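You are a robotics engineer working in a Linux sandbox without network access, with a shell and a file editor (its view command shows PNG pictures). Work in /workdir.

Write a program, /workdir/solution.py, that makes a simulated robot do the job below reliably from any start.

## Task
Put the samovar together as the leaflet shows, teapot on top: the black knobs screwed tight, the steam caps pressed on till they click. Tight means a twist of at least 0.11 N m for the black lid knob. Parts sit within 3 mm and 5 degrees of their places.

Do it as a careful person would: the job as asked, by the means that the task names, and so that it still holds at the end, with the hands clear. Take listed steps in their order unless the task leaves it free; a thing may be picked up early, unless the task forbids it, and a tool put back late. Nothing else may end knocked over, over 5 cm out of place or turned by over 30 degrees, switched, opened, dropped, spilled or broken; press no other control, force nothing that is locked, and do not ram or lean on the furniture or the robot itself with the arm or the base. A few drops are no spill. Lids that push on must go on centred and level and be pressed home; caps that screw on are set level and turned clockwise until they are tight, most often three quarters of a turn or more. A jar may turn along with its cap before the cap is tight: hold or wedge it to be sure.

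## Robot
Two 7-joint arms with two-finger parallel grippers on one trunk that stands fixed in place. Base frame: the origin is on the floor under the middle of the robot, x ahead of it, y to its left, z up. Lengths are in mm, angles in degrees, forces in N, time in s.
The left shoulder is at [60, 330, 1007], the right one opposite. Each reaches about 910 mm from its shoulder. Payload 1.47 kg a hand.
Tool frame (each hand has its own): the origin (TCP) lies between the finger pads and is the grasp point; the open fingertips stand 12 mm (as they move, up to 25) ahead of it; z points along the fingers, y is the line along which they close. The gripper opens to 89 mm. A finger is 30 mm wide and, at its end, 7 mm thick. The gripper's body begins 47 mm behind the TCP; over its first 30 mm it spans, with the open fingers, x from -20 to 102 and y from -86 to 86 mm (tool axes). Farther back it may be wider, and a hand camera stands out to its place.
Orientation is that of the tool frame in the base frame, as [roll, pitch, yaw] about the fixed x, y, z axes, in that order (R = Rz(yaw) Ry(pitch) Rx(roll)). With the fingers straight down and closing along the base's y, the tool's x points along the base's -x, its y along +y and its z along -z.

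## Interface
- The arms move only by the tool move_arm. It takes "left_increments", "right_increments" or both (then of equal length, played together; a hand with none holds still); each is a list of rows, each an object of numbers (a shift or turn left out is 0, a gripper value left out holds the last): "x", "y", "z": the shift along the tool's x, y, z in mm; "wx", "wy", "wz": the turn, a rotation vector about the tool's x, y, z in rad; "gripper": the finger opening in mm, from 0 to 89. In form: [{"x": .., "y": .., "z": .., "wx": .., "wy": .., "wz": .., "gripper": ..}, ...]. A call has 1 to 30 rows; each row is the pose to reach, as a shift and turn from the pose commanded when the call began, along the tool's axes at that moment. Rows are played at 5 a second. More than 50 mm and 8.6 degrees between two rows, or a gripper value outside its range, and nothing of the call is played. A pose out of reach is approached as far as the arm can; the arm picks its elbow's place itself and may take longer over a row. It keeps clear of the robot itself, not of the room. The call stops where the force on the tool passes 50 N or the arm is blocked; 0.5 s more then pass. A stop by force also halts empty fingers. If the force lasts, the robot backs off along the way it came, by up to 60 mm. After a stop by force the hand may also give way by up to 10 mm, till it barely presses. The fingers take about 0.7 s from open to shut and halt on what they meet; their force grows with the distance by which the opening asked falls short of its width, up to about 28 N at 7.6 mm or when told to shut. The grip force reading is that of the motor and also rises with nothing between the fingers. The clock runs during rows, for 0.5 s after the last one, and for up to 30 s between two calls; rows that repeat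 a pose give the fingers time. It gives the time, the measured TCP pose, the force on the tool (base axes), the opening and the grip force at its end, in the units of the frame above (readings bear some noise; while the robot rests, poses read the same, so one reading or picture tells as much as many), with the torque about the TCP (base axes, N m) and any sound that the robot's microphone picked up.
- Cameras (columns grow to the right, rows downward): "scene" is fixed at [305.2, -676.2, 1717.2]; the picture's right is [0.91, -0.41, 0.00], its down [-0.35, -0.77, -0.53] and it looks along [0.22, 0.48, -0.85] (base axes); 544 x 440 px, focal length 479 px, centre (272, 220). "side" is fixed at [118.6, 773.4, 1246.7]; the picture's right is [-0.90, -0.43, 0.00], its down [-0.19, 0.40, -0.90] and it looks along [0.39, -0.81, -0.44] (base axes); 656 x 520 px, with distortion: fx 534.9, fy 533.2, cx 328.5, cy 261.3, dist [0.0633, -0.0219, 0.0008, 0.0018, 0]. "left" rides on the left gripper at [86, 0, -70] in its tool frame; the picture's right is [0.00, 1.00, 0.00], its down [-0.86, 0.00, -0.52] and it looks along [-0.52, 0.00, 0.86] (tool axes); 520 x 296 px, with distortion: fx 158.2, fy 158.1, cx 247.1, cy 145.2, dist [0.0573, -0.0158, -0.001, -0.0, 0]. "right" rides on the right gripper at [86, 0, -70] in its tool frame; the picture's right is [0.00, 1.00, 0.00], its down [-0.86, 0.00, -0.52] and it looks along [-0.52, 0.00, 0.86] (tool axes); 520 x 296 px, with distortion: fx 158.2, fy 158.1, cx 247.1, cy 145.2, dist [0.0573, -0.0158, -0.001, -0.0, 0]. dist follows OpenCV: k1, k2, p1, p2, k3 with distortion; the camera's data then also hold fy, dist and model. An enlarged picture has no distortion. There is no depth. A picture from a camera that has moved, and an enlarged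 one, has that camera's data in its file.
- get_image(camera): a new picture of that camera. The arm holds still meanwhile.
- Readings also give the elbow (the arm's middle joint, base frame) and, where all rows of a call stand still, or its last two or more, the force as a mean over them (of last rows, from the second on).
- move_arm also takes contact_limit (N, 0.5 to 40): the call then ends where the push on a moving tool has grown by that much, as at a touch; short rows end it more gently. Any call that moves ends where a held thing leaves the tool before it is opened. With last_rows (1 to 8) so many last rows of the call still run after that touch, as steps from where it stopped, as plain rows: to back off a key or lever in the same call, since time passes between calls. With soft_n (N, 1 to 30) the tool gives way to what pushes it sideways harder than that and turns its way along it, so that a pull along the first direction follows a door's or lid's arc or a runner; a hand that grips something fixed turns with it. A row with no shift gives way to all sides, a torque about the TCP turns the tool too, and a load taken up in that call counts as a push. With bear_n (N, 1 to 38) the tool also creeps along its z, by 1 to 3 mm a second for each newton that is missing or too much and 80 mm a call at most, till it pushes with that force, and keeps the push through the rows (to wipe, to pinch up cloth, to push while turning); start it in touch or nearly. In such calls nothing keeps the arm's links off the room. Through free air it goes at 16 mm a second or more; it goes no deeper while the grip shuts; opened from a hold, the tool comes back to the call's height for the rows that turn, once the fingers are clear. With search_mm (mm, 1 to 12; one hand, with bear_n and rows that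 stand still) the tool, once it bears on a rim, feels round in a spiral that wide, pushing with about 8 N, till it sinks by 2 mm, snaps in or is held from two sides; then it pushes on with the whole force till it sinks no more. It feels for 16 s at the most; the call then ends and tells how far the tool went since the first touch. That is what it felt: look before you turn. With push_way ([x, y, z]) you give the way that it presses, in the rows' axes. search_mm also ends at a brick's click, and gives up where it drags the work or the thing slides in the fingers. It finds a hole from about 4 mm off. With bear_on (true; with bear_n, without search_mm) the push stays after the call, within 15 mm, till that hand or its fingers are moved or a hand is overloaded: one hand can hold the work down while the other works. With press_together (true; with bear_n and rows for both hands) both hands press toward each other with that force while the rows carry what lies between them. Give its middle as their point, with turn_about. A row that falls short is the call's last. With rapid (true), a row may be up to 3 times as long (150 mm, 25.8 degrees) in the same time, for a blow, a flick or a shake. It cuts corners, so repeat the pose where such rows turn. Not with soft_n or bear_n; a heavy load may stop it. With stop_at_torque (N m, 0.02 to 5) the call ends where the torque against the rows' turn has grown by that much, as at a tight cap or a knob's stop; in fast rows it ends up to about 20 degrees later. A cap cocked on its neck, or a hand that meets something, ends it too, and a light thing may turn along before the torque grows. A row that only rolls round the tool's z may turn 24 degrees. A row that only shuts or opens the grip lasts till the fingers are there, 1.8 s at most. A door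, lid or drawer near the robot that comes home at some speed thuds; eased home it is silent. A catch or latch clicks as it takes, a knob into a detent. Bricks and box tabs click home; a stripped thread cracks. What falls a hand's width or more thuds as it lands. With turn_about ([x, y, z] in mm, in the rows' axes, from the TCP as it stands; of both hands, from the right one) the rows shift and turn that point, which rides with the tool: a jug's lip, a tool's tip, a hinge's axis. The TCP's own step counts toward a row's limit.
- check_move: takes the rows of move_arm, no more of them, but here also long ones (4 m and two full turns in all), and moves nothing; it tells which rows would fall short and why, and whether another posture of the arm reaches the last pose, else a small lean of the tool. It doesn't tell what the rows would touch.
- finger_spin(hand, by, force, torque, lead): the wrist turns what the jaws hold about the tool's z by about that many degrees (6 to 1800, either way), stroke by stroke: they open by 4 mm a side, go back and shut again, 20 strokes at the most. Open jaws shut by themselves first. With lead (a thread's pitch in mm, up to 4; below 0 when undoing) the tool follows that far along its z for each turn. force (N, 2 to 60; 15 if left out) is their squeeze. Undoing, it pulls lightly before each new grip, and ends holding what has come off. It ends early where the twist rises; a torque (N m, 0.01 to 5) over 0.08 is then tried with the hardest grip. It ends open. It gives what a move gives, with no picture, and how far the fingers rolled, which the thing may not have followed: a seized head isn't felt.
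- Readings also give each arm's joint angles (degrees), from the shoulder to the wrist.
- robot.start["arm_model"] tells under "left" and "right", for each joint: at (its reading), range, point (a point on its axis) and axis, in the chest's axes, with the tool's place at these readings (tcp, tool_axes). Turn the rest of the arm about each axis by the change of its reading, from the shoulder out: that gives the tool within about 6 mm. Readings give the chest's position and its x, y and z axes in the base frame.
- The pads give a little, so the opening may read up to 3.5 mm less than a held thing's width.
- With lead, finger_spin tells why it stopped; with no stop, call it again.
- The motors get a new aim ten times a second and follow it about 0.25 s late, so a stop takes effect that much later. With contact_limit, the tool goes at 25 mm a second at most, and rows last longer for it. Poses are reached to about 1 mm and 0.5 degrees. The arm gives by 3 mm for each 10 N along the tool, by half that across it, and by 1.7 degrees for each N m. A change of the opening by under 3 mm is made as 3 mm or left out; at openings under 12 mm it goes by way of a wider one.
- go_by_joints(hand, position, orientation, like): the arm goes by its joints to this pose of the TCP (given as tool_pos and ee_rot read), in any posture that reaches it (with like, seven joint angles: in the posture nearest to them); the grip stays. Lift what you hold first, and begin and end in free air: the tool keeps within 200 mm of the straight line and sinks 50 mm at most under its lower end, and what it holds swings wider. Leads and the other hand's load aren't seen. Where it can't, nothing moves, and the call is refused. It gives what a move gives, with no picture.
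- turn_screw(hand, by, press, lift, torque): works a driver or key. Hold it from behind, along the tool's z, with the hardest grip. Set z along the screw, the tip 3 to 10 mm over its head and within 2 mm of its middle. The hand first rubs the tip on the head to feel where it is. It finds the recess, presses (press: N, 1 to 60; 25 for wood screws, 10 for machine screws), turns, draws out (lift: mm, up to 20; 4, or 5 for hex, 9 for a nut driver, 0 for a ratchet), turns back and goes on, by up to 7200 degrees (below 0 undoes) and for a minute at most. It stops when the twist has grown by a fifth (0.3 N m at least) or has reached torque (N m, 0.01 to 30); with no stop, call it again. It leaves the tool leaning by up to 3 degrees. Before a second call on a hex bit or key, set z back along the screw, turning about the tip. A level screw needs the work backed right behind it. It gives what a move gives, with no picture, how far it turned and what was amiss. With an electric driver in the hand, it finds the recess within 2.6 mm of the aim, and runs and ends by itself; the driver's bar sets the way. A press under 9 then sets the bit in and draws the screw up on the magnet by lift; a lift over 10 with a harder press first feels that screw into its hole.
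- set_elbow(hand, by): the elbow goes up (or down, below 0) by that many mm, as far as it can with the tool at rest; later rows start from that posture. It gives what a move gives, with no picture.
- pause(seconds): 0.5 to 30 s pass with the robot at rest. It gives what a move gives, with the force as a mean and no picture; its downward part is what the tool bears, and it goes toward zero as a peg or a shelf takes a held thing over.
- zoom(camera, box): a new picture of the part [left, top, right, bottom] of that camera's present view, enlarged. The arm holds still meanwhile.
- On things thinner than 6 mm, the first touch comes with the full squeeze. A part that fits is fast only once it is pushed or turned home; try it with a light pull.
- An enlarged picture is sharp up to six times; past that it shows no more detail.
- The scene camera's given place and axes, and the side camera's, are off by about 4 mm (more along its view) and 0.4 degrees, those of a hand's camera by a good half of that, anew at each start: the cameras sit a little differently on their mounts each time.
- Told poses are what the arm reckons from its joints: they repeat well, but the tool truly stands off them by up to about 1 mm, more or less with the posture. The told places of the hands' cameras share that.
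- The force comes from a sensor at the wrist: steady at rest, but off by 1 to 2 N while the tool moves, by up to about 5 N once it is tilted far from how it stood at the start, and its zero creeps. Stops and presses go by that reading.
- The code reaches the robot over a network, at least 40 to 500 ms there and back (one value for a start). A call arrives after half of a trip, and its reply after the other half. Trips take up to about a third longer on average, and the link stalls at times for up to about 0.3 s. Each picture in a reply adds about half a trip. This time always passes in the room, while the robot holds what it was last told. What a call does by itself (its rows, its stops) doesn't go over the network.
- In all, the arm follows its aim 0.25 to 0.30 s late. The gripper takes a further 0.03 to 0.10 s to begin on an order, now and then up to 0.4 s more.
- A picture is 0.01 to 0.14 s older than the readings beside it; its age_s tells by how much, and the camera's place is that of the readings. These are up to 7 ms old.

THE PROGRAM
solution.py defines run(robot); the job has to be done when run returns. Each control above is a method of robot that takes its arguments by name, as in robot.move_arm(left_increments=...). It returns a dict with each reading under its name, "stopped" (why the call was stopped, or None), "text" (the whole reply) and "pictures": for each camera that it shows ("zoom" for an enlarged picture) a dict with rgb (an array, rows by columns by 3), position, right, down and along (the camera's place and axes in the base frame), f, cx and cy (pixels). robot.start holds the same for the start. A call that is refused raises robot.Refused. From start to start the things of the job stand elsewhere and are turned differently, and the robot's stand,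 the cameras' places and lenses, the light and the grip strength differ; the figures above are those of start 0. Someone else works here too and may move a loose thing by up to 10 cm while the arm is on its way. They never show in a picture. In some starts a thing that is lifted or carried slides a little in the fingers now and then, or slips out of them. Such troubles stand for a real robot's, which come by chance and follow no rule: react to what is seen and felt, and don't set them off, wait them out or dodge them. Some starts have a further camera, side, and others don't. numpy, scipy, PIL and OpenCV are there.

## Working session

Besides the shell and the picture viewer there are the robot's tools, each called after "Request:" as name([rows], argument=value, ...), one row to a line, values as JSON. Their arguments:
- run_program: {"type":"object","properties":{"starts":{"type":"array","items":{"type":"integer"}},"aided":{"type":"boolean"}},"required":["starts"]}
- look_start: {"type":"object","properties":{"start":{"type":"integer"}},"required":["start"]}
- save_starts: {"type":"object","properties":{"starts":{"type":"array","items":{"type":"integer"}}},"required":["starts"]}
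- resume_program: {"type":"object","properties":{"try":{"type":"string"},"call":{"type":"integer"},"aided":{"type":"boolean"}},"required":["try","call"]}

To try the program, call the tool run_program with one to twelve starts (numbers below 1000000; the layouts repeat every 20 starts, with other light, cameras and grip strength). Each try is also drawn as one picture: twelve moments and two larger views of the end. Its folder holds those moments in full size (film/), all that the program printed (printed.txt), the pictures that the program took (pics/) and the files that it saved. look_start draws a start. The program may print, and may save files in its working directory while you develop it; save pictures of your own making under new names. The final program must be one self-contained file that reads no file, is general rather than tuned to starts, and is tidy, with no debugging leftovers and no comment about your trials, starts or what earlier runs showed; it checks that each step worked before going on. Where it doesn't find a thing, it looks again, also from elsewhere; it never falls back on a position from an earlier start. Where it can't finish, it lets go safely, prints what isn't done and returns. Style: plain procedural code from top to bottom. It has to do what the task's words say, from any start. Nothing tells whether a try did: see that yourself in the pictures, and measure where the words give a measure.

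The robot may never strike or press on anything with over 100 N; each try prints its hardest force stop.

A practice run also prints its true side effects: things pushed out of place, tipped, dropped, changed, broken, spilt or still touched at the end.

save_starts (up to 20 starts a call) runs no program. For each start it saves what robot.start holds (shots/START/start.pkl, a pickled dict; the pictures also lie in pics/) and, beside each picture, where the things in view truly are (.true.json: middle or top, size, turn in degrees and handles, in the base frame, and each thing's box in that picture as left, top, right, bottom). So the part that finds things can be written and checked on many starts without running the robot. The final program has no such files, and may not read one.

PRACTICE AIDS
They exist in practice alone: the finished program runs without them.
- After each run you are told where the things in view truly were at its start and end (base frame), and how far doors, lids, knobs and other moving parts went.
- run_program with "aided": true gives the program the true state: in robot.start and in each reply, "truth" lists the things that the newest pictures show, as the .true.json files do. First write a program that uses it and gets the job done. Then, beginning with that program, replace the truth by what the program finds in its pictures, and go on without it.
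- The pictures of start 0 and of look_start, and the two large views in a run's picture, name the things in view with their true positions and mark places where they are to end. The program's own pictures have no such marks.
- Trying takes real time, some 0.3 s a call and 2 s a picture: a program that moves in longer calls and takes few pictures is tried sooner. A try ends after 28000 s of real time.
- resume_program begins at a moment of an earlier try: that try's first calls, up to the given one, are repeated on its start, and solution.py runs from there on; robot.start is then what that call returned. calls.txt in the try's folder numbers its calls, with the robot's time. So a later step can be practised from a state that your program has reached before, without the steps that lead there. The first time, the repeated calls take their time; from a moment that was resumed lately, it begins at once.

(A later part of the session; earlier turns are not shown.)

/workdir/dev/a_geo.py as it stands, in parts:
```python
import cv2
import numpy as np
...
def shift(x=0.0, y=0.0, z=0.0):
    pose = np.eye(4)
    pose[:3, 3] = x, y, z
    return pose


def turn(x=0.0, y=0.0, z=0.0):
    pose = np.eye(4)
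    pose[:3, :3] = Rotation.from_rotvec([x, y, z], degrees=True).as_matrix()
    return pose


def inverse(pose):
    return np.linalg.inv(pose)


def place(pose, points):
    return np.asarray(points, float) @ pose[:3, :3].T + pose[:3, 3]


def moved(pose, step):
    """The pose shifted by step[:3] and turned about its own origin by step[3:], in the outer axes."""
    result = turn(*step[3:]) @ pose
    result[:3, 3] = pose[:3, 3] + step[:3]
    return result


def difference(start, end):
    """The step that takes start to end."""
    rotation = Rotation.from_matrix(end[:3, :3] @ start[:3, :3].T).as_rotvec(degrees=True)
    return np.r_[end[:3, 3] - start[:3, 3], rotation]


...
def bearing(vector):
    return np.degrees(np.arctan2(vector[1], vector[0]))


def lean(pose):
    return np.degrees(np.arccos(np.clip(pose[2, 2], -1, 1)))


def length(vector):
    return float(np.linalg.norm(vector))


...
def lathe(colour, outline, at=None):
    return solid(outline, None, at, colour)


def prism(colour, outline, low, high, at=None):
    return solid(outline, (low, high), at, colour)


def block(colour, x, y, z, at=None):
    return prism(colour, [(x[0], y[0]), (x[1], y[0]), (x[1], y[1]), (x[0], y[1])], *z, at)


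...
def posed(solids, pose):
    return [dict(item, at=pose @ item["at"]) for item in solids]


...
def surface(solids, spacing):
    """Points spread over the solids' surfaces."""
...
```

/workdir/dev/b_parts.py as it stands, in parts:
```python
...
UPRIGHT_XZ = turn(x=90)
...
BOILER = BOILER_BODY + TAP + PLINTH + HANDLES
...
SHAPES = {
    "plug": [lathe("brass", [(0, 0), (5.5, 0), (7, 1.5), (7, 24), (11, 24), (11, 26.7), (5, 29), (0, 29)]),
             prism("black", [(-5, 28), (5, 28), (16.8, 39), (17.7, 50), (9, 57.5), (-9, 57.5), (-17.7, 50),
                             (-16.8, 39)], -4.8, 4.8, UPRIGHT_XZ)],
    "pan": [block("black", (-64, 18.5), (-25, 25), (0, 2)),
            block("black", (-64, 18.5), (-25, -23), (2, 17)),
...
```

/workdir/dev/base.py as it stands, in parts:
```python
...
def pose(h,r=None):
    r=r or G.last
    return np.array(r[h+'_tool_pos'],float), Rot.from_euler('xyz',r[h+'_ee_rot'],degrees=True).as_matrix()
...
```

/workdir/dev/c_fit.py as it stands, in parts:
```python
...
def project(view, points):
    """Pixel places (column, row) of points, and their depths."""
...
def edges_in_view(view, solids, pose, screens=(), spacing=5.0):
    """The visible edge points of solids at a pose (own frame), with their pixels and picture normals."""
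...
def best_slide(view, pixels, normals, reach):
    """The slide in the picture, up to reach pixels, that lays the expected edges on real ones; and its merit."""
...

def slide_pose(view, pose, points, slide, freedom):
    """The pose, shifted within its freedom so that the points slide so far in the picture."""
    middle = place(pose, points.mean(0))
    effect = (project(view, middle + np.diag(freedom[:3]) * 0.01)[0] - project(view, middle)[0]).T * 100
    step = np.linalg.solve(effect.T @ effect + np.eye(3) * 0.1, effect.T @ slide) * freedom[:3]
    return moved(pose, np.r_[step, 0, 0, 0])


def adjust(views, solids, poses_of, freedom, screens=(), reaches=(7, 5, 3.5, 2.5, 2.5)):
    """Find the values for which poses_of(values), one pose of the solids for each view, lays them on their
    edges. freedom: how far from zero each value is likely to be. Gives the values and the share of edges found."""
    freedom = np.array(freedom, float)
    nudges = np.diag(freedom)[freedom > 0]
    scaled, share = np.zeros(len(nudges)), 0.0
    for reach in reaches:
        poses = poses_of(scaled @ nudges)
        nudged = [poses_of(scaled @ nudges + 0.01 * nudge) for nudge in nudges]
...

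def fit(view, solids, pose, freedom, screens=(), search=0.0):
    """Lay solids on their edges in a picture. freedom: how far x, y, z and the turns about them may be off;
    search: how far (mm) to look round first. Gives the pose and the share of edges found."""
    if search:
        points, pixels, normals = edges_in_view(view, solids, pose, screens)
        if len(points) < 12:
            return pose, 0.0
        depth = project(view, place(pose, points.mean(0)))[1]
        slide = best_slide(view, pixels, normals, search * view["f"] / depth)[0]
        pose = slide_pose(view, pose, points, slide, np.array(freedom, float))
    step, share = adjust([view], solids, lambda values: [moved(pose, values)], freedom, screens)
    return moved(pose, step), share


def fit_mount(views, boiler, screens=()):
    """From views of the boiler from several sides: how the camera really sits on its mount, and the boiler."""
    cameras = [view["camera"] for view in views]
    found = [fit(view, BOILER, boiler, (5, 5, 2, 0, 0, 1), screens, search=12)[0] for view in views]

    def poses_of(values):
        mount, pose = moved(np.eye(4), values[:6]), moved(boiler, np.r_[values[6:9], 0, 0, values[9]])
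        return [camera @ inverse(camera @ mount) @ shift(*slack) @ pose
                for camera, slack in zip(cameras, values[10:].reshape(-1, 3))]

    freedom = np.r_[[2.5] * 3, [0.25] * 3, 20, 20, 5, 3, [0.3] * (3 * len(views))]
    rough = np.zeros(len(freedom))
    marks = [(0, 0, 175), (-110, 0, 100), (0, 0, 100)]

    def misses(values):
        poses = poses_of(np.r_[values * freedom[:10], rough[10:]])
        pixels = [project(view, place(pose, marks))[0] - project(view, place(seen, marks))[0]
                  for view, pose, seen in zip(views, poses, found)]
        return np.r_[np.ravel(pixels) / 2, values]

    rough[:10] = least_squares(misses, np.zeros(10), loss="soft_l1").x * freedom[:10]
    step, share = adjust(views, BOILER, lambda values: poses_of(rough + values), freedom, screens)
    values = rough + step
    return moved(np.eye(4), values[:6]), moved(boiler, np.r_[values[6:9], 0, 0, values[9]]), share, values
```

View /workdir/pics/leafraw.png

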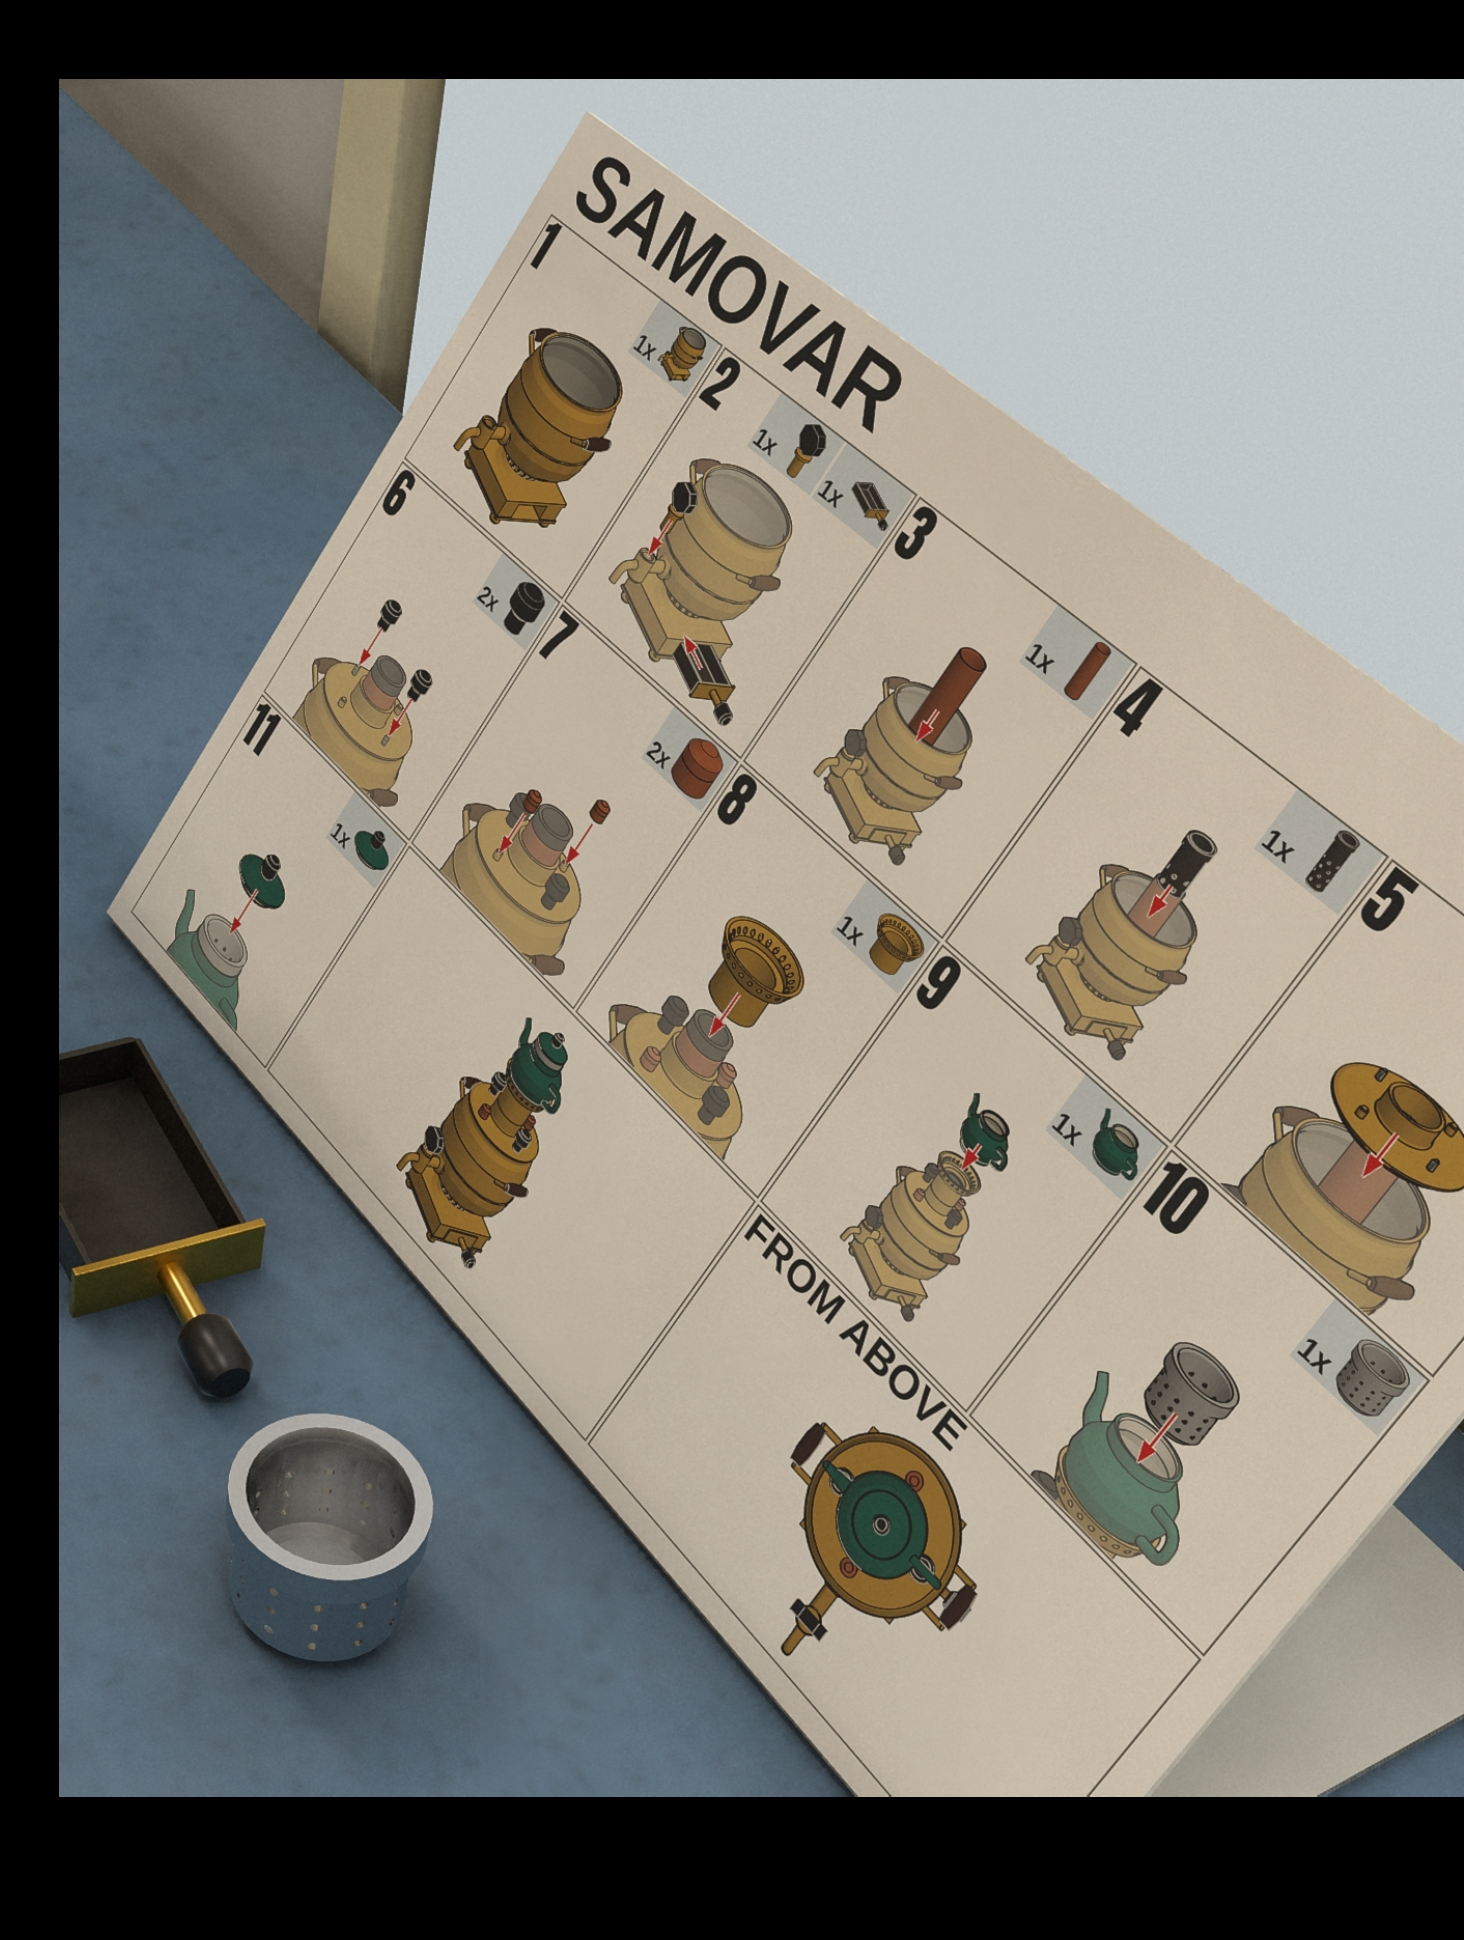

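```bash
cd /workdir; python -c "
import pickle,numpy as np
s=pickle.load(open('shots/0/start.pkl','rb'))
print({k:(v if k not in('pictures','text') else '...') for k,v in s.items()})
print(s['text'][:3000])
"; python -c "
import pickle
for i in range(20):
    s=pickle.load(open(f'/workdir/shots/{i}/start.pkl','rb')); print(i,s['left_tool_pos'],s['left_ee_rot'],s['right_tool_pos'],s['right_ee_rot'],s['chest position'],list(s['pictures']))
"
```

```text
{'stopped': None, 'text': '...', 'time_s': 0.0, 'left_tool_pos': [371.7, 124.6, 1094.0], 'left_ee_rot': [179.9, 0.0, -179.9], 'left_contact_force': [0.0, 0.0, 0.0], 'left_torque': [0.0, 0.0, 0.0], 'left_opening': 88.8, 'left_grip_force': 0.1, 'left_joint angles': [40.5, -20.2, -5.7, 116.2, -2.0, 84.0, -144.6], 'left_elbow': [23.9, 368.2, 1300.1], 'right_tool_pos': [329.6, -211.4, 1143.2], 'right_ee_rot': [-180.0, 0.0, -180.0], 'right_contact_force': [0.0, 0.0, 0.0], 'right_torque': [0.0, 0.0, 0.0], 'right_opening': 88.8, 'right_grip_force': 0.1, 'right_joint angles': [65.1, -38.5, -25.0, 117.1, -15.4, 98.4, -137.2], 'right_elbow': [19.2, -471.0, 1266.0], 'chest position': [-0.2, 0.1, 1007.0], 'chest axes': [[1.0, 0.0004, 0.0], [-0.0004, 1.0, 0.0], [0.0, 0.0, 1.0]], 'pictures': '...', 'arm_model': {'left': {'at': [40.45, -20.19, -5.67, 116.18, -2.01, 83.97, -144.62], 'range': [[-175.0, 175.0], [-116.0, 118.0], [-175.0, 175.0], [-3.0, 181.0], [-175.0, 175.0], [-95.0, 178.0], [-175.0, 175.0]], 'point': [[60.0, 330.0, 0.0], [60.0, 330.0, 0.0], [-16.9, 395.6, 275.0], [23.7, 367.7, 293.0], [309.8, 168.2, 333.8], [309.8, 168.2, 333.8], [371.8, 124.3, 236.7]], 'axis': [[0.0, 0.0, -1.0], [0.6488, 0.7609, 0.0], [0.2626, -0.2239, -0.9386], [0.5751, 0.8174, -0.0341], [-0.8112, 0.5752, 0.1059], [0.5785, 0.8157, 0.0008], [0.0002, -0.0011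, 1.0]], 'slides': [False, False, False, False, False, False, False], 'tcp': [371.7, 124.5, 86.9], 'tool_axes': [[-1.0, -0.0006, 0.0002], [-0.0006, 1.0, 0.0011], [-0.0002, 0.0011, -1.0]]}, 'right': {'at': [65.09, -38.5, -24.95, 117.08, -15.39, 98.38, -137.22], 'range': [[-175.0, 175.0], [-116.0, 118.0], [-175.0, 175.0], [-3.0, 181.0], [-175.0, 175.0], [-95.0, 178.0], [-175.0, 175.0]], 'point': [[60.0, -330.0, 0.0], [60.0, -330.0, 0.0], [-16.8, -495.4, 229.3], [19.0, -471.0, 258.9], [273.6, -263.4, 382.9], [273.6, -263.4, 382.9], [329.4, -211.7, 286.0]], 'axis': [[0.0, 0.0, 1.0], [-0.907, 0.4212, 0.0], [-0.2622, -0.5646, 0.7826], [-0.6833, 0.6813, 0.2626], [0.7261, 0.6718, 0.1462], [-0.6792, 0.734, 0.0001], [0.0004, 0.0004, -1.0]], 'slides': [False, False, False, False, False, False, False], 'tcp': [329.5, -211.7, 136.2], 'tool_axes': [[-1.0, 0.0001, -0.0004], [0.0001, 1.0, 0.0004], [0.0004, 0.0004, -1.0]]}}}
time_s: 0.0
left_tool_pos: [371.7, 124.6, 1094.0]
left_ee_rot: [179.9, 0.0, -179.9]
left_contact_force: [0.0, 0.0, 0.0]
left_torque: [0.0, 0.0, 0.0]
left_opening: 88.8
left_grip_force: 0.1
left_joint angles: [40.5, -20.2, -5.7, 116.2, -2.0, 84.0, -144.6]
left_elbow: [23.9, 368.2, 1300.1]
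right_tool_pos: [329.6, -211.4, 1143.2]
right_ee_rot: [-180.0, 0.0, -180.0]
right_contact_force: [0.0, 0.0, 0.0]
right_torque: [0.0, 0.0, 0.0]
right_opening: 88.8
right_grip_force: 0.1
right_joint angles: [65.1, -38.5, -25.0, 117.1, -15.4, 98.4, -137.2]
right_elbow: [19.2, -471.0, 1266.0]
chest position: [-0.2, 0.1, 1007.0]
chest axes: [[1.0, 0.0004, 0.0], [-0.0004, 1.0, 0.0], [0.0, 0.0, 1.0]]
0 [371.7, 124.6, 1094.0] [179.9, 0.0, -179.9] [329.6, -211.4, 1143.2] [-180.0, 0.0, -180.0] [-0.2, 0.1, 1007.0] ['scene', 'right', 'left', 'side']
1 [380.1, 94.3, 1123.9] [-180.0, 0.0, 180.0] [434.4, -310.1, 1046.0] [179.9, -0.1, -179.9] [0.0, 0.0, 1007.2] ['scene', 'right', 'left', 'side']
2 [333.4, 205.1, 1129.3] [-180.0, 0.0, -179.9] [429.9, -171.2, 1043.0] [-179.9, 0.0, -179.9] [-0.0, -0.1, 1007.0] ['scene', 'right', 'left', 'side']
3 [383.1, 81.6, 1066.8] [180.0, 0.0, 180.0] [402.9, -314.4, 1047.6] [180.0, -0.1, -179.9] [-0.0, -0.1, 1007.0] ['scene', 'right', 'left', 'side']
4 [409.7, 215.3, 1083.8] [180.0, 0.1, -179.9] [375.9, -109.3, 1135.1] [180.0, 0.0, -180.0] [-0.1, -0.1, 1006.8] ['scene', 'right', 'left', 'side']
5 [363.3, 144.8, 1101.7] [179.9, 0.0, 179.9] [353.1, -169.8, 1127.3] [-180.0, 0.0, 180.0] [0.1, -0.1, 1007.0] ['scene', 'right', 'left', 'side']
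6 [369.5, 278.5, 1121.8] [180.0, 0.0, 180.0] [390.2, -34.1, 1081.1] [180.0, 0.0, -179.9] [0.1, -0.0, 1006.9] ['scene', 'right', 'left', 'side']
7 [367.6, 135.0, 1130.2] [-179.8, 0.1, 180.0] [414.6, -206.0, 1053.0] [180.0, 0.0, 180.0] [-0.0, -0.1, 1007.0] ['scene', 'right', 'left', 'side']
8 [376.8, 107.1, 1082.0] [180.0, 0.0, -179.9] [389.7, -249.0, 1108.0] [-180.0, 0.0, -179.9] [0.1, -0.1, 1006.8] ['scene', 'right', 'left', 'side']
9 [358.6, 157.3, 1092.6] [180.0, 0.0, -180.0] [412.9, -208.4, 1082.0] [179.9, -0.1, 179.8] [-0.1, 0.1, 1006.8] ['scene', 'right', 'left', 'side']
10 [387.0, 59.0, 1076.4] [180.0, 0.0, -179.9] [416.2, -334.5, 1047.4] [180.0, 0.0, -179.8] [0.0, 0.0, 1006.8] ['scene', 'right', 'left', 'side']
11 [372.3, 122.8, 1105.8] [179.7, 0.0, 179.7] [393.6, -243.4, 1047.2] [180.0, 0.0, 180.0] [-0.1, 0.1, 1007.0] ['scene', 'right', 'left', 'side']
12 [421.8, 189.4, 1076.2] [-179.9, 0.1, 179.9] [375.7, -109.5, 1142.2] [180.0, 0.0, 179.9] [0.0, 0.1, 1006.9] ['scene', 'right', 'left', 'side']
13 [433.1, 162.8, 1045.9] [180.0, 0.0, -180.0] [409.5, -216.3, 1074.5] [-180.0, 0.0, 179.9] [0.0, 0.0, 1006.9] ['scene', 'right', 'left', 'side']
14 [402.0, 230.1, 1092.1] [179.8, 0.1, -179.7] [368.0, -133.6, 1129.6] [180.0, 0.0, -180.0] [-0.0, 0.0, 1007.1] ['scene', 'right', 'left', 'side']
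15 [404.6, 224.2, 1058.7] [-179.8, 0.1, -179.9] [376.6, -107.5, 1141.5] [-180.0, 0.0, 179.9] [-0.1, 0.0, 1006.9] ['scene', 'right', 'left', 'side']
16 [384.5, 76.6, 1107.0] [-179.9, 0.0, -179.9] [409.6, -213.8, 1039.6] [-179.9, -0.1, 180.0] [-0.1, 0.1, 1006.9] ['scene', 'right', 'left', 'side']
17 [420.3, 193.4, 1085.0] [-180.0, 0.0, -179.9] [431.7, -166.7, 1060.2] [180.0, 0.0, -180.0] [-0.2, -0.1, 1007.1] ['scene', 'right', 'left', 'side']
18 [440.5, 304.6, 1036.4] [-179.9, 0.1, -179.9] [386.5, -63.4, 1068.3] [-180.0, 0.0, -179.9] [0.1, -0.1, 1007.1] ['scene', 'right', 'left', 'side']
19 [362.7, 148.4, 1134.8] [180.0, 0.0, -180.0] [350.3, -175.0, 1128.7] [-180.0, 0.0, -180.0] [-0.0, -0.0, 1007.0] ['scene', 'right', 'left', 'side']
```

```bash
cd /workdir; mkdir -p dev/old; mv dev/e[1-4].py dev/base.py dev/old/; mv t_*.py dev/old/
python - <<'E'
import re
s=open('dev/c_fit.py').read()
a=s.index('def slide_pose'); b=s.index('def adjust')
s=s[:a]+s[b:]
a=s.index('def fit(view'); b=s.index('def fit_mount')
s=s[:a]+'''def fit(view, solids, pose, freedom, screens=(), search=0.0, about=None):
    """Lay solids on their edges in a picture. freedom: how far the pose may be off along and about the axes of
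    the frame about; search: how far (mm) to look round first. Gives the pose and the share of edges found."""
    about = shift(*pose[:3, 3]) if about is None else about
    first = np.zeros(6)

    def varied(step):
        return about @ moved(np.eye(4), first + step) @ inverse(about) @ pose

    if search:
        points, pixels, normals = edges_in_view(view, solids, pose, screens)
        if len(points) < 12:
            return pose, 0.0
        middle = place(pose, points.mean(0))
        pixel, depth = project(view, middle)
        slide = best_slide(view, pixels, normals, search * view["f"] / depth)[0]
        effect = (project(view, middle + (about[:3, :3] * freedom[:3]).T * 0.01)[0] - pixel).T * 100
        first[:3] = np.linalg.solve(effect.T @ effect + np.eye(3) * 0.1, effect.T @ slide) * freedom[:3]
    step, share = adjust([view], solids, lambda values: [varied(values)], freedom, screens)
    return varied(step), share


'''+s[b:]
s=s.replace("boiler, np.r_[values[6:9], 0, 0, values[9]]), share, values","boiler, np.r_[values[6:9], 0, 0, values[9]]), share")
open('dev/c_fit.py','w').write(s)
E
python - <<'E'
import json,glob,numpy as np
print(json.load(open('/workdir/shots/0/pics/000_scene.true.json')))
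E
cat runs/007_start2/calls.txt | head -8 | cut -c1-300; cat start0/pics/000_scene.json; grep -n "short" runs/007_start2/printed.txt | cut -c1-900
```

```text
{'time_s': 0.0, 'things': [{'name': 'ash pan', 'centre': [677.0, -276.0, 749.0], 'size': [128.0, 60.0, 19.0], 'yaw': 72.0, 'tilt': 0, 'foot_top_z': [740.0, 759.0], 'box': [337, 227, 370, 280]}, {'name': 'samovar tap plug', 'centre': [504.0, 86.0, 769.0], 'size': [36.0, 22.0, 58.0], 'yaw': 126.0, 'tilt': 0, 'foot_top_z': [740.0, 798.0], 'box': [216, 148, 230, 168]}, {'name': 'copper fire tube', 'centre': [814.0, 159.0, 812.0], 'size': [44.0, 44.0, 145.0], 'yaw': 115.0, 'tilt': 0, 'foot_top_z': [740.0, 885.0], 'box': [311, 64, 332, 116]}, {'name': 'charcoal basket', 'centre': [776.0, 19.0, 796.0], 'size': [43.0, 43.0, 112.0], 'yaw': -9.0, 'tilt': 0, 'foot_top_z': [740.0, 852.0], 'box': [325, 114, 343, 155]}, {'name': 'brass samovar lid', 'centre': [647.0, 170.0, 755.0], 'size': [132.0, 132.0, 30.0], 'yaw': -104.0, 'tilt': 0, 'foot_top_z': [740.0, 770.0], 'box': [238, 107, 285, 143]}, {'name': 'brass teapot crown', 'centre': [586.0, 333.0, 765.0], 'size': [85.0, 83.0, 50.0], 'yaw': -65.0, 'tilt': 0, 'foot_top_z': [740.0, 790.0], 'box': [203, 71, 234, 101]}, {'name': 'green teapot', 'centre': [503.0, -442.0, 771.0], 'size': [141.0, 85.0, 63.0], 'yaw': -6.0, 'tilt': 0, 'foot_top_z': [740.0, 803.0], 'box': [284, 324, 350, 367]}, {'name': 'tea strainer', 'centre': [537.0, -336.0, 762.0], 'size': [53.0, 53.0, 44.0], 'yaw': -159.0, 'tilt': 0, 'foot_top_z': [740.0, 784.0], 'box': [297, 280, 322, 309]}, {'name': 'green teapot lid', 'centre': [562.0, -548.0, 755.0], 'size': [53.0, 53.0, 30.0], 'yaw': 47.0, 'tilt': 0, 'foot_top_z': [740.0, 770.0], 'box': [355, 372, 382, 400]}, {'name': 'black lid knob', 'centre': [423.0, -130.0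, 753.0], 'size': [23.0, 23.0, 27.0], 'yaw': -43.0, 'tilt': 0, 'foot_top_z': [740.0, 767.0], 'box': [220, 233, 230, 245]}, {'name': 'black lid knob', 'centre': [478.0, 157.0, 753.0], 'size': [23.0, 23.0, 27.0], 'yaw': -10.0, 'tilt': 0, 'foot_top_z': [740.0, 767.0], 'box': [200, 140, 209, 152]}, {'name': 'copper steam cap', 'centre': [456.0, 403.0, 748.0], 'size': [16.0, 16.0, 15.0], 'yaw': 154.0, 'tilt': 0, 'foot_top_z': [740.0, 755.0]}, {'name': 'copper steam cap', 'centre': [460.0, 338.0, 748.0], 'size': [16.0, 16.0, 15.0], 'yaw': -59.0, 'tilt': 0, 'foot_top_z': [740.0, 755.0]}, {'name': 'brass samovar boiler', 'centre': [608.0, -60.0, 827.0], 'size': [195.0, 218.0, 175.0], 'yaw': -90.0, 'tilt': 0, 'foot_top_z': [740.0, 915.0], 'box': [242, 118, 333, 211]}]}
1 0.1 s check_move
2 0.3 s check_move
3 5.0 s move_arm
4 9.6 s move_arm
5 11.3 s move_arm
6 16.0 s move_arm
7 18.1 s move_arm
8 18.2 s zoom
{"position": [305.2, -676.2, 1717.2], "right": [0.9125, -0.4092, 0.0], "down": [-0.3467, -0.7732, -0.531], "along": [0.2173, 0.4845, -0.8474], "f": 479.0, "cx": 272.0, "cy": 220.0, "age_s": 0.037}1:{'stopped': None, 'text': 'left hand would fall short: row 2, 3, 4 (row 2: joint 7 at its end (1 is at the shoulder); short by 277.0 mm and 53.0 degrees; another posture of the arm reaches the last pose)', 'left hand would fall short': 'row 2, 3, 4 (row 2: joint 7 at its end (1 is at the shoulder); short by 277.0 mm and 53.0 degrees; another posture of the arm reaches the last pose)', 'pictures': {}}
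```

```bash
cd /workdir; cat >> dev/b_parts.py <<'E'
SHAPES["boiler"] = BOILER
SHAPES["ring"] = [lathe("brown", [(7, 0), (21, 0), (21, 16), (7, 16)])]
SHAPES["leaflet"] = [prism("paper", [(0, 0), (193, 0), (135, 265)], -210, 210, UPRIGHT_XZ)]

CLOUDS = {name: surface(solids, 12 if name == "leaflet" else 5) for name, solids in SHAPES.items()}
HEIGHTS = {name: cloud[:, 2].max() for name, cloud in CLOUDS.items()}
E
cat > dev/d_arm.py <<'E'


# ---------------------------------------------------------------- the arms

HANDS = ("left", "right")
UP = np.array([0.0, 0.0, 1.0])
UPPER_ARM, FOREARM, WRIST_OFFSET, HAND_LENGTH = 297.7, 351.2, 76.0, 247.0
SHORTEST, LONGEST = 215.0, 638.0
WIDEST = 89.0

cell = SimpleNamespace()


class Trouble(Exception):
    """A step did not go as planned."""


def downward(azimuth, tilt=0.0):
    """The fingers down, the camera toward the azimuth; a positive tilt raises the camera."""
    return turn(z=azimuth) @ turn(x=180) @ turn(y=tilt)


def raised(pose, height):
    return shift(z=height) @ pose


def fingertip(opening):
    return float(np.interp(opening, [0, 15, 30, 50, 70, 89], [24.5, 25.6, 25.2, 23.0, 18.8, 12.4]))


def note(reply):
    for hand, arm in cell.arms.items():
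        arm.pose = shift(*reply[hand + "_tool_pos"])
        arm.pose[:3, :3] = Rotation.from_euler("xyz", reply[hand + "_ee_rot"], degrees=True).as_matrix()
        arm.opening = reply[hand + "_opening"]
        arm.force = np.array(reply.get(hand + "_mean force", reply[hand + "_contact_force"]), float)
        arm.torque = np.array(reply[hand + "_torque"], float)
    return reply


def between(start, end, stride=40.0, angle=7.5):
    step = difference(start, end)
    count = max(1, int(np.ceil(max(length(step[:3]) / stride, length(step[3:]) / angle))))
    return [moved(start, step * (index + 1) / count) for index in range(count)]


def play(arm, corners, stride=40.0, opening=None, **options):
    """Send the tool straight from pose to pose, until something stops it. Gives the last reply."""
    poses = [pose for start, end in zip([arm.aim] + corners, corners) for pose in between(start, end, stride)]
    for first in range(0, len(poses), 20):
        rows = []
        for pose in poses[first:first + 20]:
            step = difference(np.eye(4), inverse(arm.aim) @ pose)
            rows.append(dict(zip(("x", "y", "z", "wx", "wy", "wz"), np.r_[step[:3], np.radians(step[3:])].tolist())))
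            if opening is not None:
                rows[-1]["gripper"] = float(opening)
        reply = note(cell.robot.move_arm(**{arm.hand + "_increments": rows}, **options))
        miss = difference(pose, arm.pose)
        on_course = not reply["stopped"] and "bear_n" not in options and abs(miss).max() < 1.2
        arm.aim = moved(pose, 0.4 * miss) if on_course else arm.pose
        if reply["stopped"]:
            break
    return reply


def glide(arm, *corners, **options):
    """A move through free air."""
    reply = play(arm, [*corners, corners[-1]], **options)
    if not reply["stopped"] and 1.5 < abs(difference(corners[-1], arm.pose)).max() < 15:
        reply = play(arm, [corners[-1]] * 2)
    if reply["stopped"] or abs(difference(corners[-1], arm.pose)).max() > 4:
        raise Trouble(f"the {arm.hand} hand did not arrive: {reply['stopped'] or 'it fell short'}")


def fingers(arm, opening):
    rows = [{"gripper": float(min(opening, WIDEST))}] * 2
    return note(cell.robot.move_arm(**{arm.hand + "_increments": rows}))


# ---------------------------------------------------------------- reach and room

def posture(arm, pose):
    """The wrist's distance from the shoulder, its roll and bend, and places along the wrist and forearm."""
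    axis = pose[:3, 2]
    flange = pose[:3, 3] - HAND_LENGTH * axis
    side = flange - arm.shoulder - ((flange - arm.shoulder) @ axis) * axis
    side /= length(side)
    wrist = flange - WRIST_OFFSET * side
    span = length(wrist - arm.shoulder)
    way = (wrist - arm.shoulder) / span
    rise = (UP - way[2] * way) / length(UP - way[2] * way)
    along = (UPPER_ARM ** 2 - FOREARM ** 2 + span ** 2) / (2 * span)
    elbow = arm.shoulder + along * way + np.sqrt(max(UPPER_ARM ** 2 - along ** 2, 0)) * rise
    roll = np.degrees(np.arccos(np.clip(side @ pose[:3, 0], -1, 1)))
    bend = np.degrees(np.arctan2((wrist - elbow) @ side, (wrist - elbow) @ axis))
    return span, roll, bend, np.vstack([flange, np.linspace(wrist, elbow, 8)])


def strain(arm, pose):
    """What a pose costs the arm: nothing in the middle of its range, endless outside it."""
    span, roll, bend, _ = posture(arm, pose)
    if not SHORTEST <= span <= LONGEST or roll > 163 or bend < 5 or pose[0, 3] < 170:
        return np.inf
    return max(span - 570, 0) / 12 + max(290 - span, 0) / 12 + max(roll - 130, 0) / 6 + max(35 - bend, 0) / 5


def hand_boxes(opening):
    """The gripper in the tool frame, as boxes (x, y and z from and to) and how far each is rounded out."""
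    tip, half = fingertip(opening), opening / 2
    finger = [(-15, 15, half, half + 7, tip - 40, tip, 0),
              (-8, 8, half + 7, half + 12, tip - 40, tip - 9, 0),
              (-18, 18, half + 2, half + 24, tip - 56, tip - 38, 0),
              (-8, 8, 12, min(88, half + 54), -92, tip - 52, 0)]
    body = [(-24, 24, -56, 56, -80, -47, 0), (-38, 38, -45, 45, -155, -80, 0), (-57, -30, -20, 20, -120, -80, 0),
            (38, 85, -20, 20, -130, -90, 0), (93, 93, -12, 12, -85, -85, 20), (0, 0, 0, 0, -255, -190, 45)]
    return np.array(finger + [(a, b, -d, -c, *rest) for a, b, c, d, *rest in finger] + body, float)


def box_gap(pose, boxes, points):
    """How far the boxes at a pose are from the nearest of the points, up to 40 mm."""
    low, high, rounding = boxes[:, 0:6:2], boxes[:, 1:6:2], boxes[:, 6]
    local = (points - pose[:3, 3]) @ pose[:3, :3]
    local = local[((local > low.min(0) - 60) & (local < high.max(0) + 40)).all(1)][:, None]
    beyond = np.maximum(low - local, local - high)
    gaps = np.linalg.norm(beyond.clip(0), axis=2) + beyond.max(2).clip(None, 0) - rounding
    return gaps.min(initial=40.0)


def table_gap(pose, boxes):
    heights = np.minimum(boxes[:, 0:6:2] * pose[2, :3], boxes[:, 1:6:2] * pose[2, :3]).sum(1) - boxes[:, 6]
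    return pose[2, 3] + heights.min() - cell.table


def part_box(name):
    return np.r_[np.column_stack([CLOUDS[name].min(0), CLOUDS[name].max(0)]).ravel(), 0][None]


def scenery(*without):
    """Points on everything that stands about."""
    things = [thing for thing in cell.things if thing.pose is not None and all(thing is not each for each in without)]
    return np.vstack([place(thing.pose, CLOUDS[thing.name]) for thing in things] + [np.zeros((1, 3))])


def arm_gap(arm, pose, opening, points):
    joints = posture(arm, pose)[3]
    tall = points[points[:, 2] > joints[:, 2].min() - 100]
    forearm = np.linalg.norm(tall[:, None] - joints, axis=2).min(initial=200) - 62
    return min(box_gap(pose, hand_boxes(opening), points), forearm)


def free_gap(arm, pose, opening, points):
    """How far the arm and its load are from the table and the points."""
    gaps = [arm_gap(arm, pose, opening, points), table_gap(pose, hand_boxes(opening))]
    if arm.load:
        box = part_box(arm.load.name)
        gaps += [box_gap(pose @ arm.hold, box, points), table_gap(pose @ arm.hold, box)]
    return min(gaps)


# ---------------------------------------------------------------- travelling

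def to_polar(arm, pose):
    """Distance and heading from the shoulder, height, and the tool's spin and lean as seen from there."""
    offset = pose[:3, 3] - arm.shoulder
    local = turn(z=-bearing(offset)) @ pose @ turn(x=180)
    swing = np.cross(UP, local[:3, 2])
    swing *= lean(local) / max(length(swing), 1e-9)
    return np.r_[length(offset[:2]), bearing(offset), pose[2, 3], bearing((turn(*-swing) @ local)[:3, 0]), swing[:2]]


def from_polar(arm, values):
    """The pose for such values, drawn in or pushed out to where the arm reaches."""
    distance, heading, height, spin = values[:4]
    for _ in range(6):
        pose = (shift(*arm.shoulder[:2], height) @ turn(z=heading) @ shift(x=distance) @ turn(*values[4:])
                @ downward(spin))
        span = posture(arm, pose)[0]
        if SHORTEST <= span <= LONGEST:
            break
        distance += np.clip(span, SHORTEST + 2, LONGEST - 2) - span
    return pose


def routes(arm, goal):
    """Ways to a goal round the shoulder: the low ones first, then higher ones and ones nearer the robot."""
    ends = to_polar(arm, arm.pose), to_polar(arm, goal)
    lowest = min(end[2] for end in ends)
    for height in [lowest] + [level for level in cell.table + np.arange(110, 520, 45) if level > lowest + 15]:
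        for distance in (np.inf, 480, 340):
            over = [np.r_[end[:2], max(end[2], height), end[3:]] for end in ends]
            near = [np.r_[min(end[0], distance), end[1:]] for end in over]
            corners = [ends[0], over[0], near[0], near[1], over[1], ends[1]]
            poses = []
            for start, end in zip(corners, corners[1:]):
                step = end - start
                far = length([step[0], np.radians(step[1]) * max(start[0], end[0]), step[2]])
                count = int(np.ceil(max(far / 32, length([step[1] + step[3], *step[4:]]) / 7) - 0.01))
                poses += [from_polar(arm, start + step * (index + 1) / count) for index in range(count)]
            yield poses[:-1] + [goal]


def travel(arm, goal, opening=None):
    """Bring the tool to a pose on a way that keeps clear of everything; the other arm makes room first."""
    for other in cell.arms.values():
        if other is not arm and cell.working is other:
            park(other)
    cell.working = arm
    points, wide = scenery(arm.load), max(arm.opening, opening or 0)
    wanted = min(28, *(free_gap(arm, end, wide, points) - 1 for end in (arm.pose, goal)))
    best, best_gap = None, min(wanted, 8) - 3
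    for poses in routes(arm, goal):
        gap = wanted
        for pose in poses[:-1]:
            gap = min(gap, free_gap(arm, pose, wide, points)) if posture(arm, pose)[0] < LONGEST + 3 else -np.inf
            if gap <= best_gap:
                break
        if gap > best_gap:
            best, best_gap = poses, gap
        if gap == wanted:
            break
    if best is None:
        raise Trouble(f"there is no free way for the {arm.hand} hand")
    glide(arm, *best, opening=opening)


def park(arm):
    side = np.sign(arm.shoulder[1])
    travel(arm, shift(arm.shoulder[0] + 190, arm.shoulder[1] + side * 190, cell.table + 360) @ downward(side * 130))
    cell.working = None
E
cat > dev/e_look.py <<'E'


# ---------------------------------------------------------------- looking

def camera_pose(picture):
    pose = shift(*picture["position"])
    pose[:3, :3] = np.column_stack([picture["right"], picture["down"], picture["along"]])
    pose[:3, :3] = Rotation.from_matrix(pose[:3, :3]).as_matrix()
    return pose


def look_at(arm, points, margin=12.0):
    """An enlarged picture from a hand's camera that takes in the points."""
    whole = dict(arm.lens, camera=arm.pose @ arm.mount)
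    pixels, depth = project(whole, points)
    size = np.array(whole["rgb"].shape[1::-1], float)
    border = margin * whole["f"] / max(np.median(depth), 50)
    low, high = (pixels.min(0) - border).clip(0, size), (pixels.max(0) + border).clip(0, size)
    half = size / 2 * np.clip(((high - low) / size).max(), 1 / 6, 0.9)
    middle = ((low + high) / 2).clip(half, size - half)
    box = [int(round(edge)) for edge in (*(middle - half), *(middle + half))]
    return dict(cell.robot.zoom(camera=arm.hand, box=box)["pictures"]["zoom"], camera=whole["camera"])


def screens(arm, *without):
    """What may stand between a hand's camera and the things that it looks at."""
    result = [block("grey", box[0:2], box[2:4], box[4:6], arm.pose) for box in hand_boxes(arm.opening)[:9]]
    for thing in cell.things:
        if thing.pose is not None and all(thing is not each for each in without):
            result += posed(SHAPES[thing.name], arm.pose @ arm.hold if thing is arm.load else thing.pose)
    return result


def viewpoint(point, azimuth, slant, distance, tilt=0.0):
    """The tool pose whose camera sees a point from an azimuth, slanted off the vertical."""
    eye = shift(*point) @ turn(z=azimuth) @ turn(y=slant) @ shift(z=distance)
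    return shift(*eye[:3, 3]) @ downward(azimuth, tilt) @ shift(-86, 0, 70)


def calibrate(arm):
    """Look at the boiler from all sides to learn how the hand's camera sits, and where the boiler is."""
    boiler, views = cell.boiler, []
    middle = place(boiler.pose, [0, 0, 165])
    heading = bearing(middle - arm.shoulder)
    for spin, slant, distance in ((-150, 30, 200), (-90, 8, 200), (-30, 30, 200), (30, 8, 280), (90, 30, 200),
                                  (150, 15, 260)):
        poses = [viewpoint(middle, heading + spin, slant, distance, tilt) for tilt in (0, 12, -12, 24, -24)]
        poses = [pose for pose in poses if strain(arm, pose) < np.inf and free_gap(arm, pose, WIDEST, scenery()) > 25]
        if poses:
            travel(arm, poses[0], WIDEST)
            views.append(look_at(arm, place(boiler.pose, CLOUDS["boiler"][CLOUDS["boiler"][:, 2] > 60])))
    correction, pose, share = fit_mount(views, boiler.pose)
    if len(views) < 4 or share < 0.4:
        raise Trouble(f"the {arm.hand} camera did not get a good look at the boiler")
    arm.mount, boiler.pose, cell.table = arm.mount @ correction, pose, pose[2, 3]
E
sed -i 's/^import cv2$/from types import SimpleNamespace\n\nimport cv2/' dev/a_geo.py; head -8 dev/a_geo.py
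```

```text
from types import SimpleNamespace

import cv2
import numpy as np
from scipy import ndimage
from scipy.optimize import least_squares
from scipy.spatial.transform import Rotation
```

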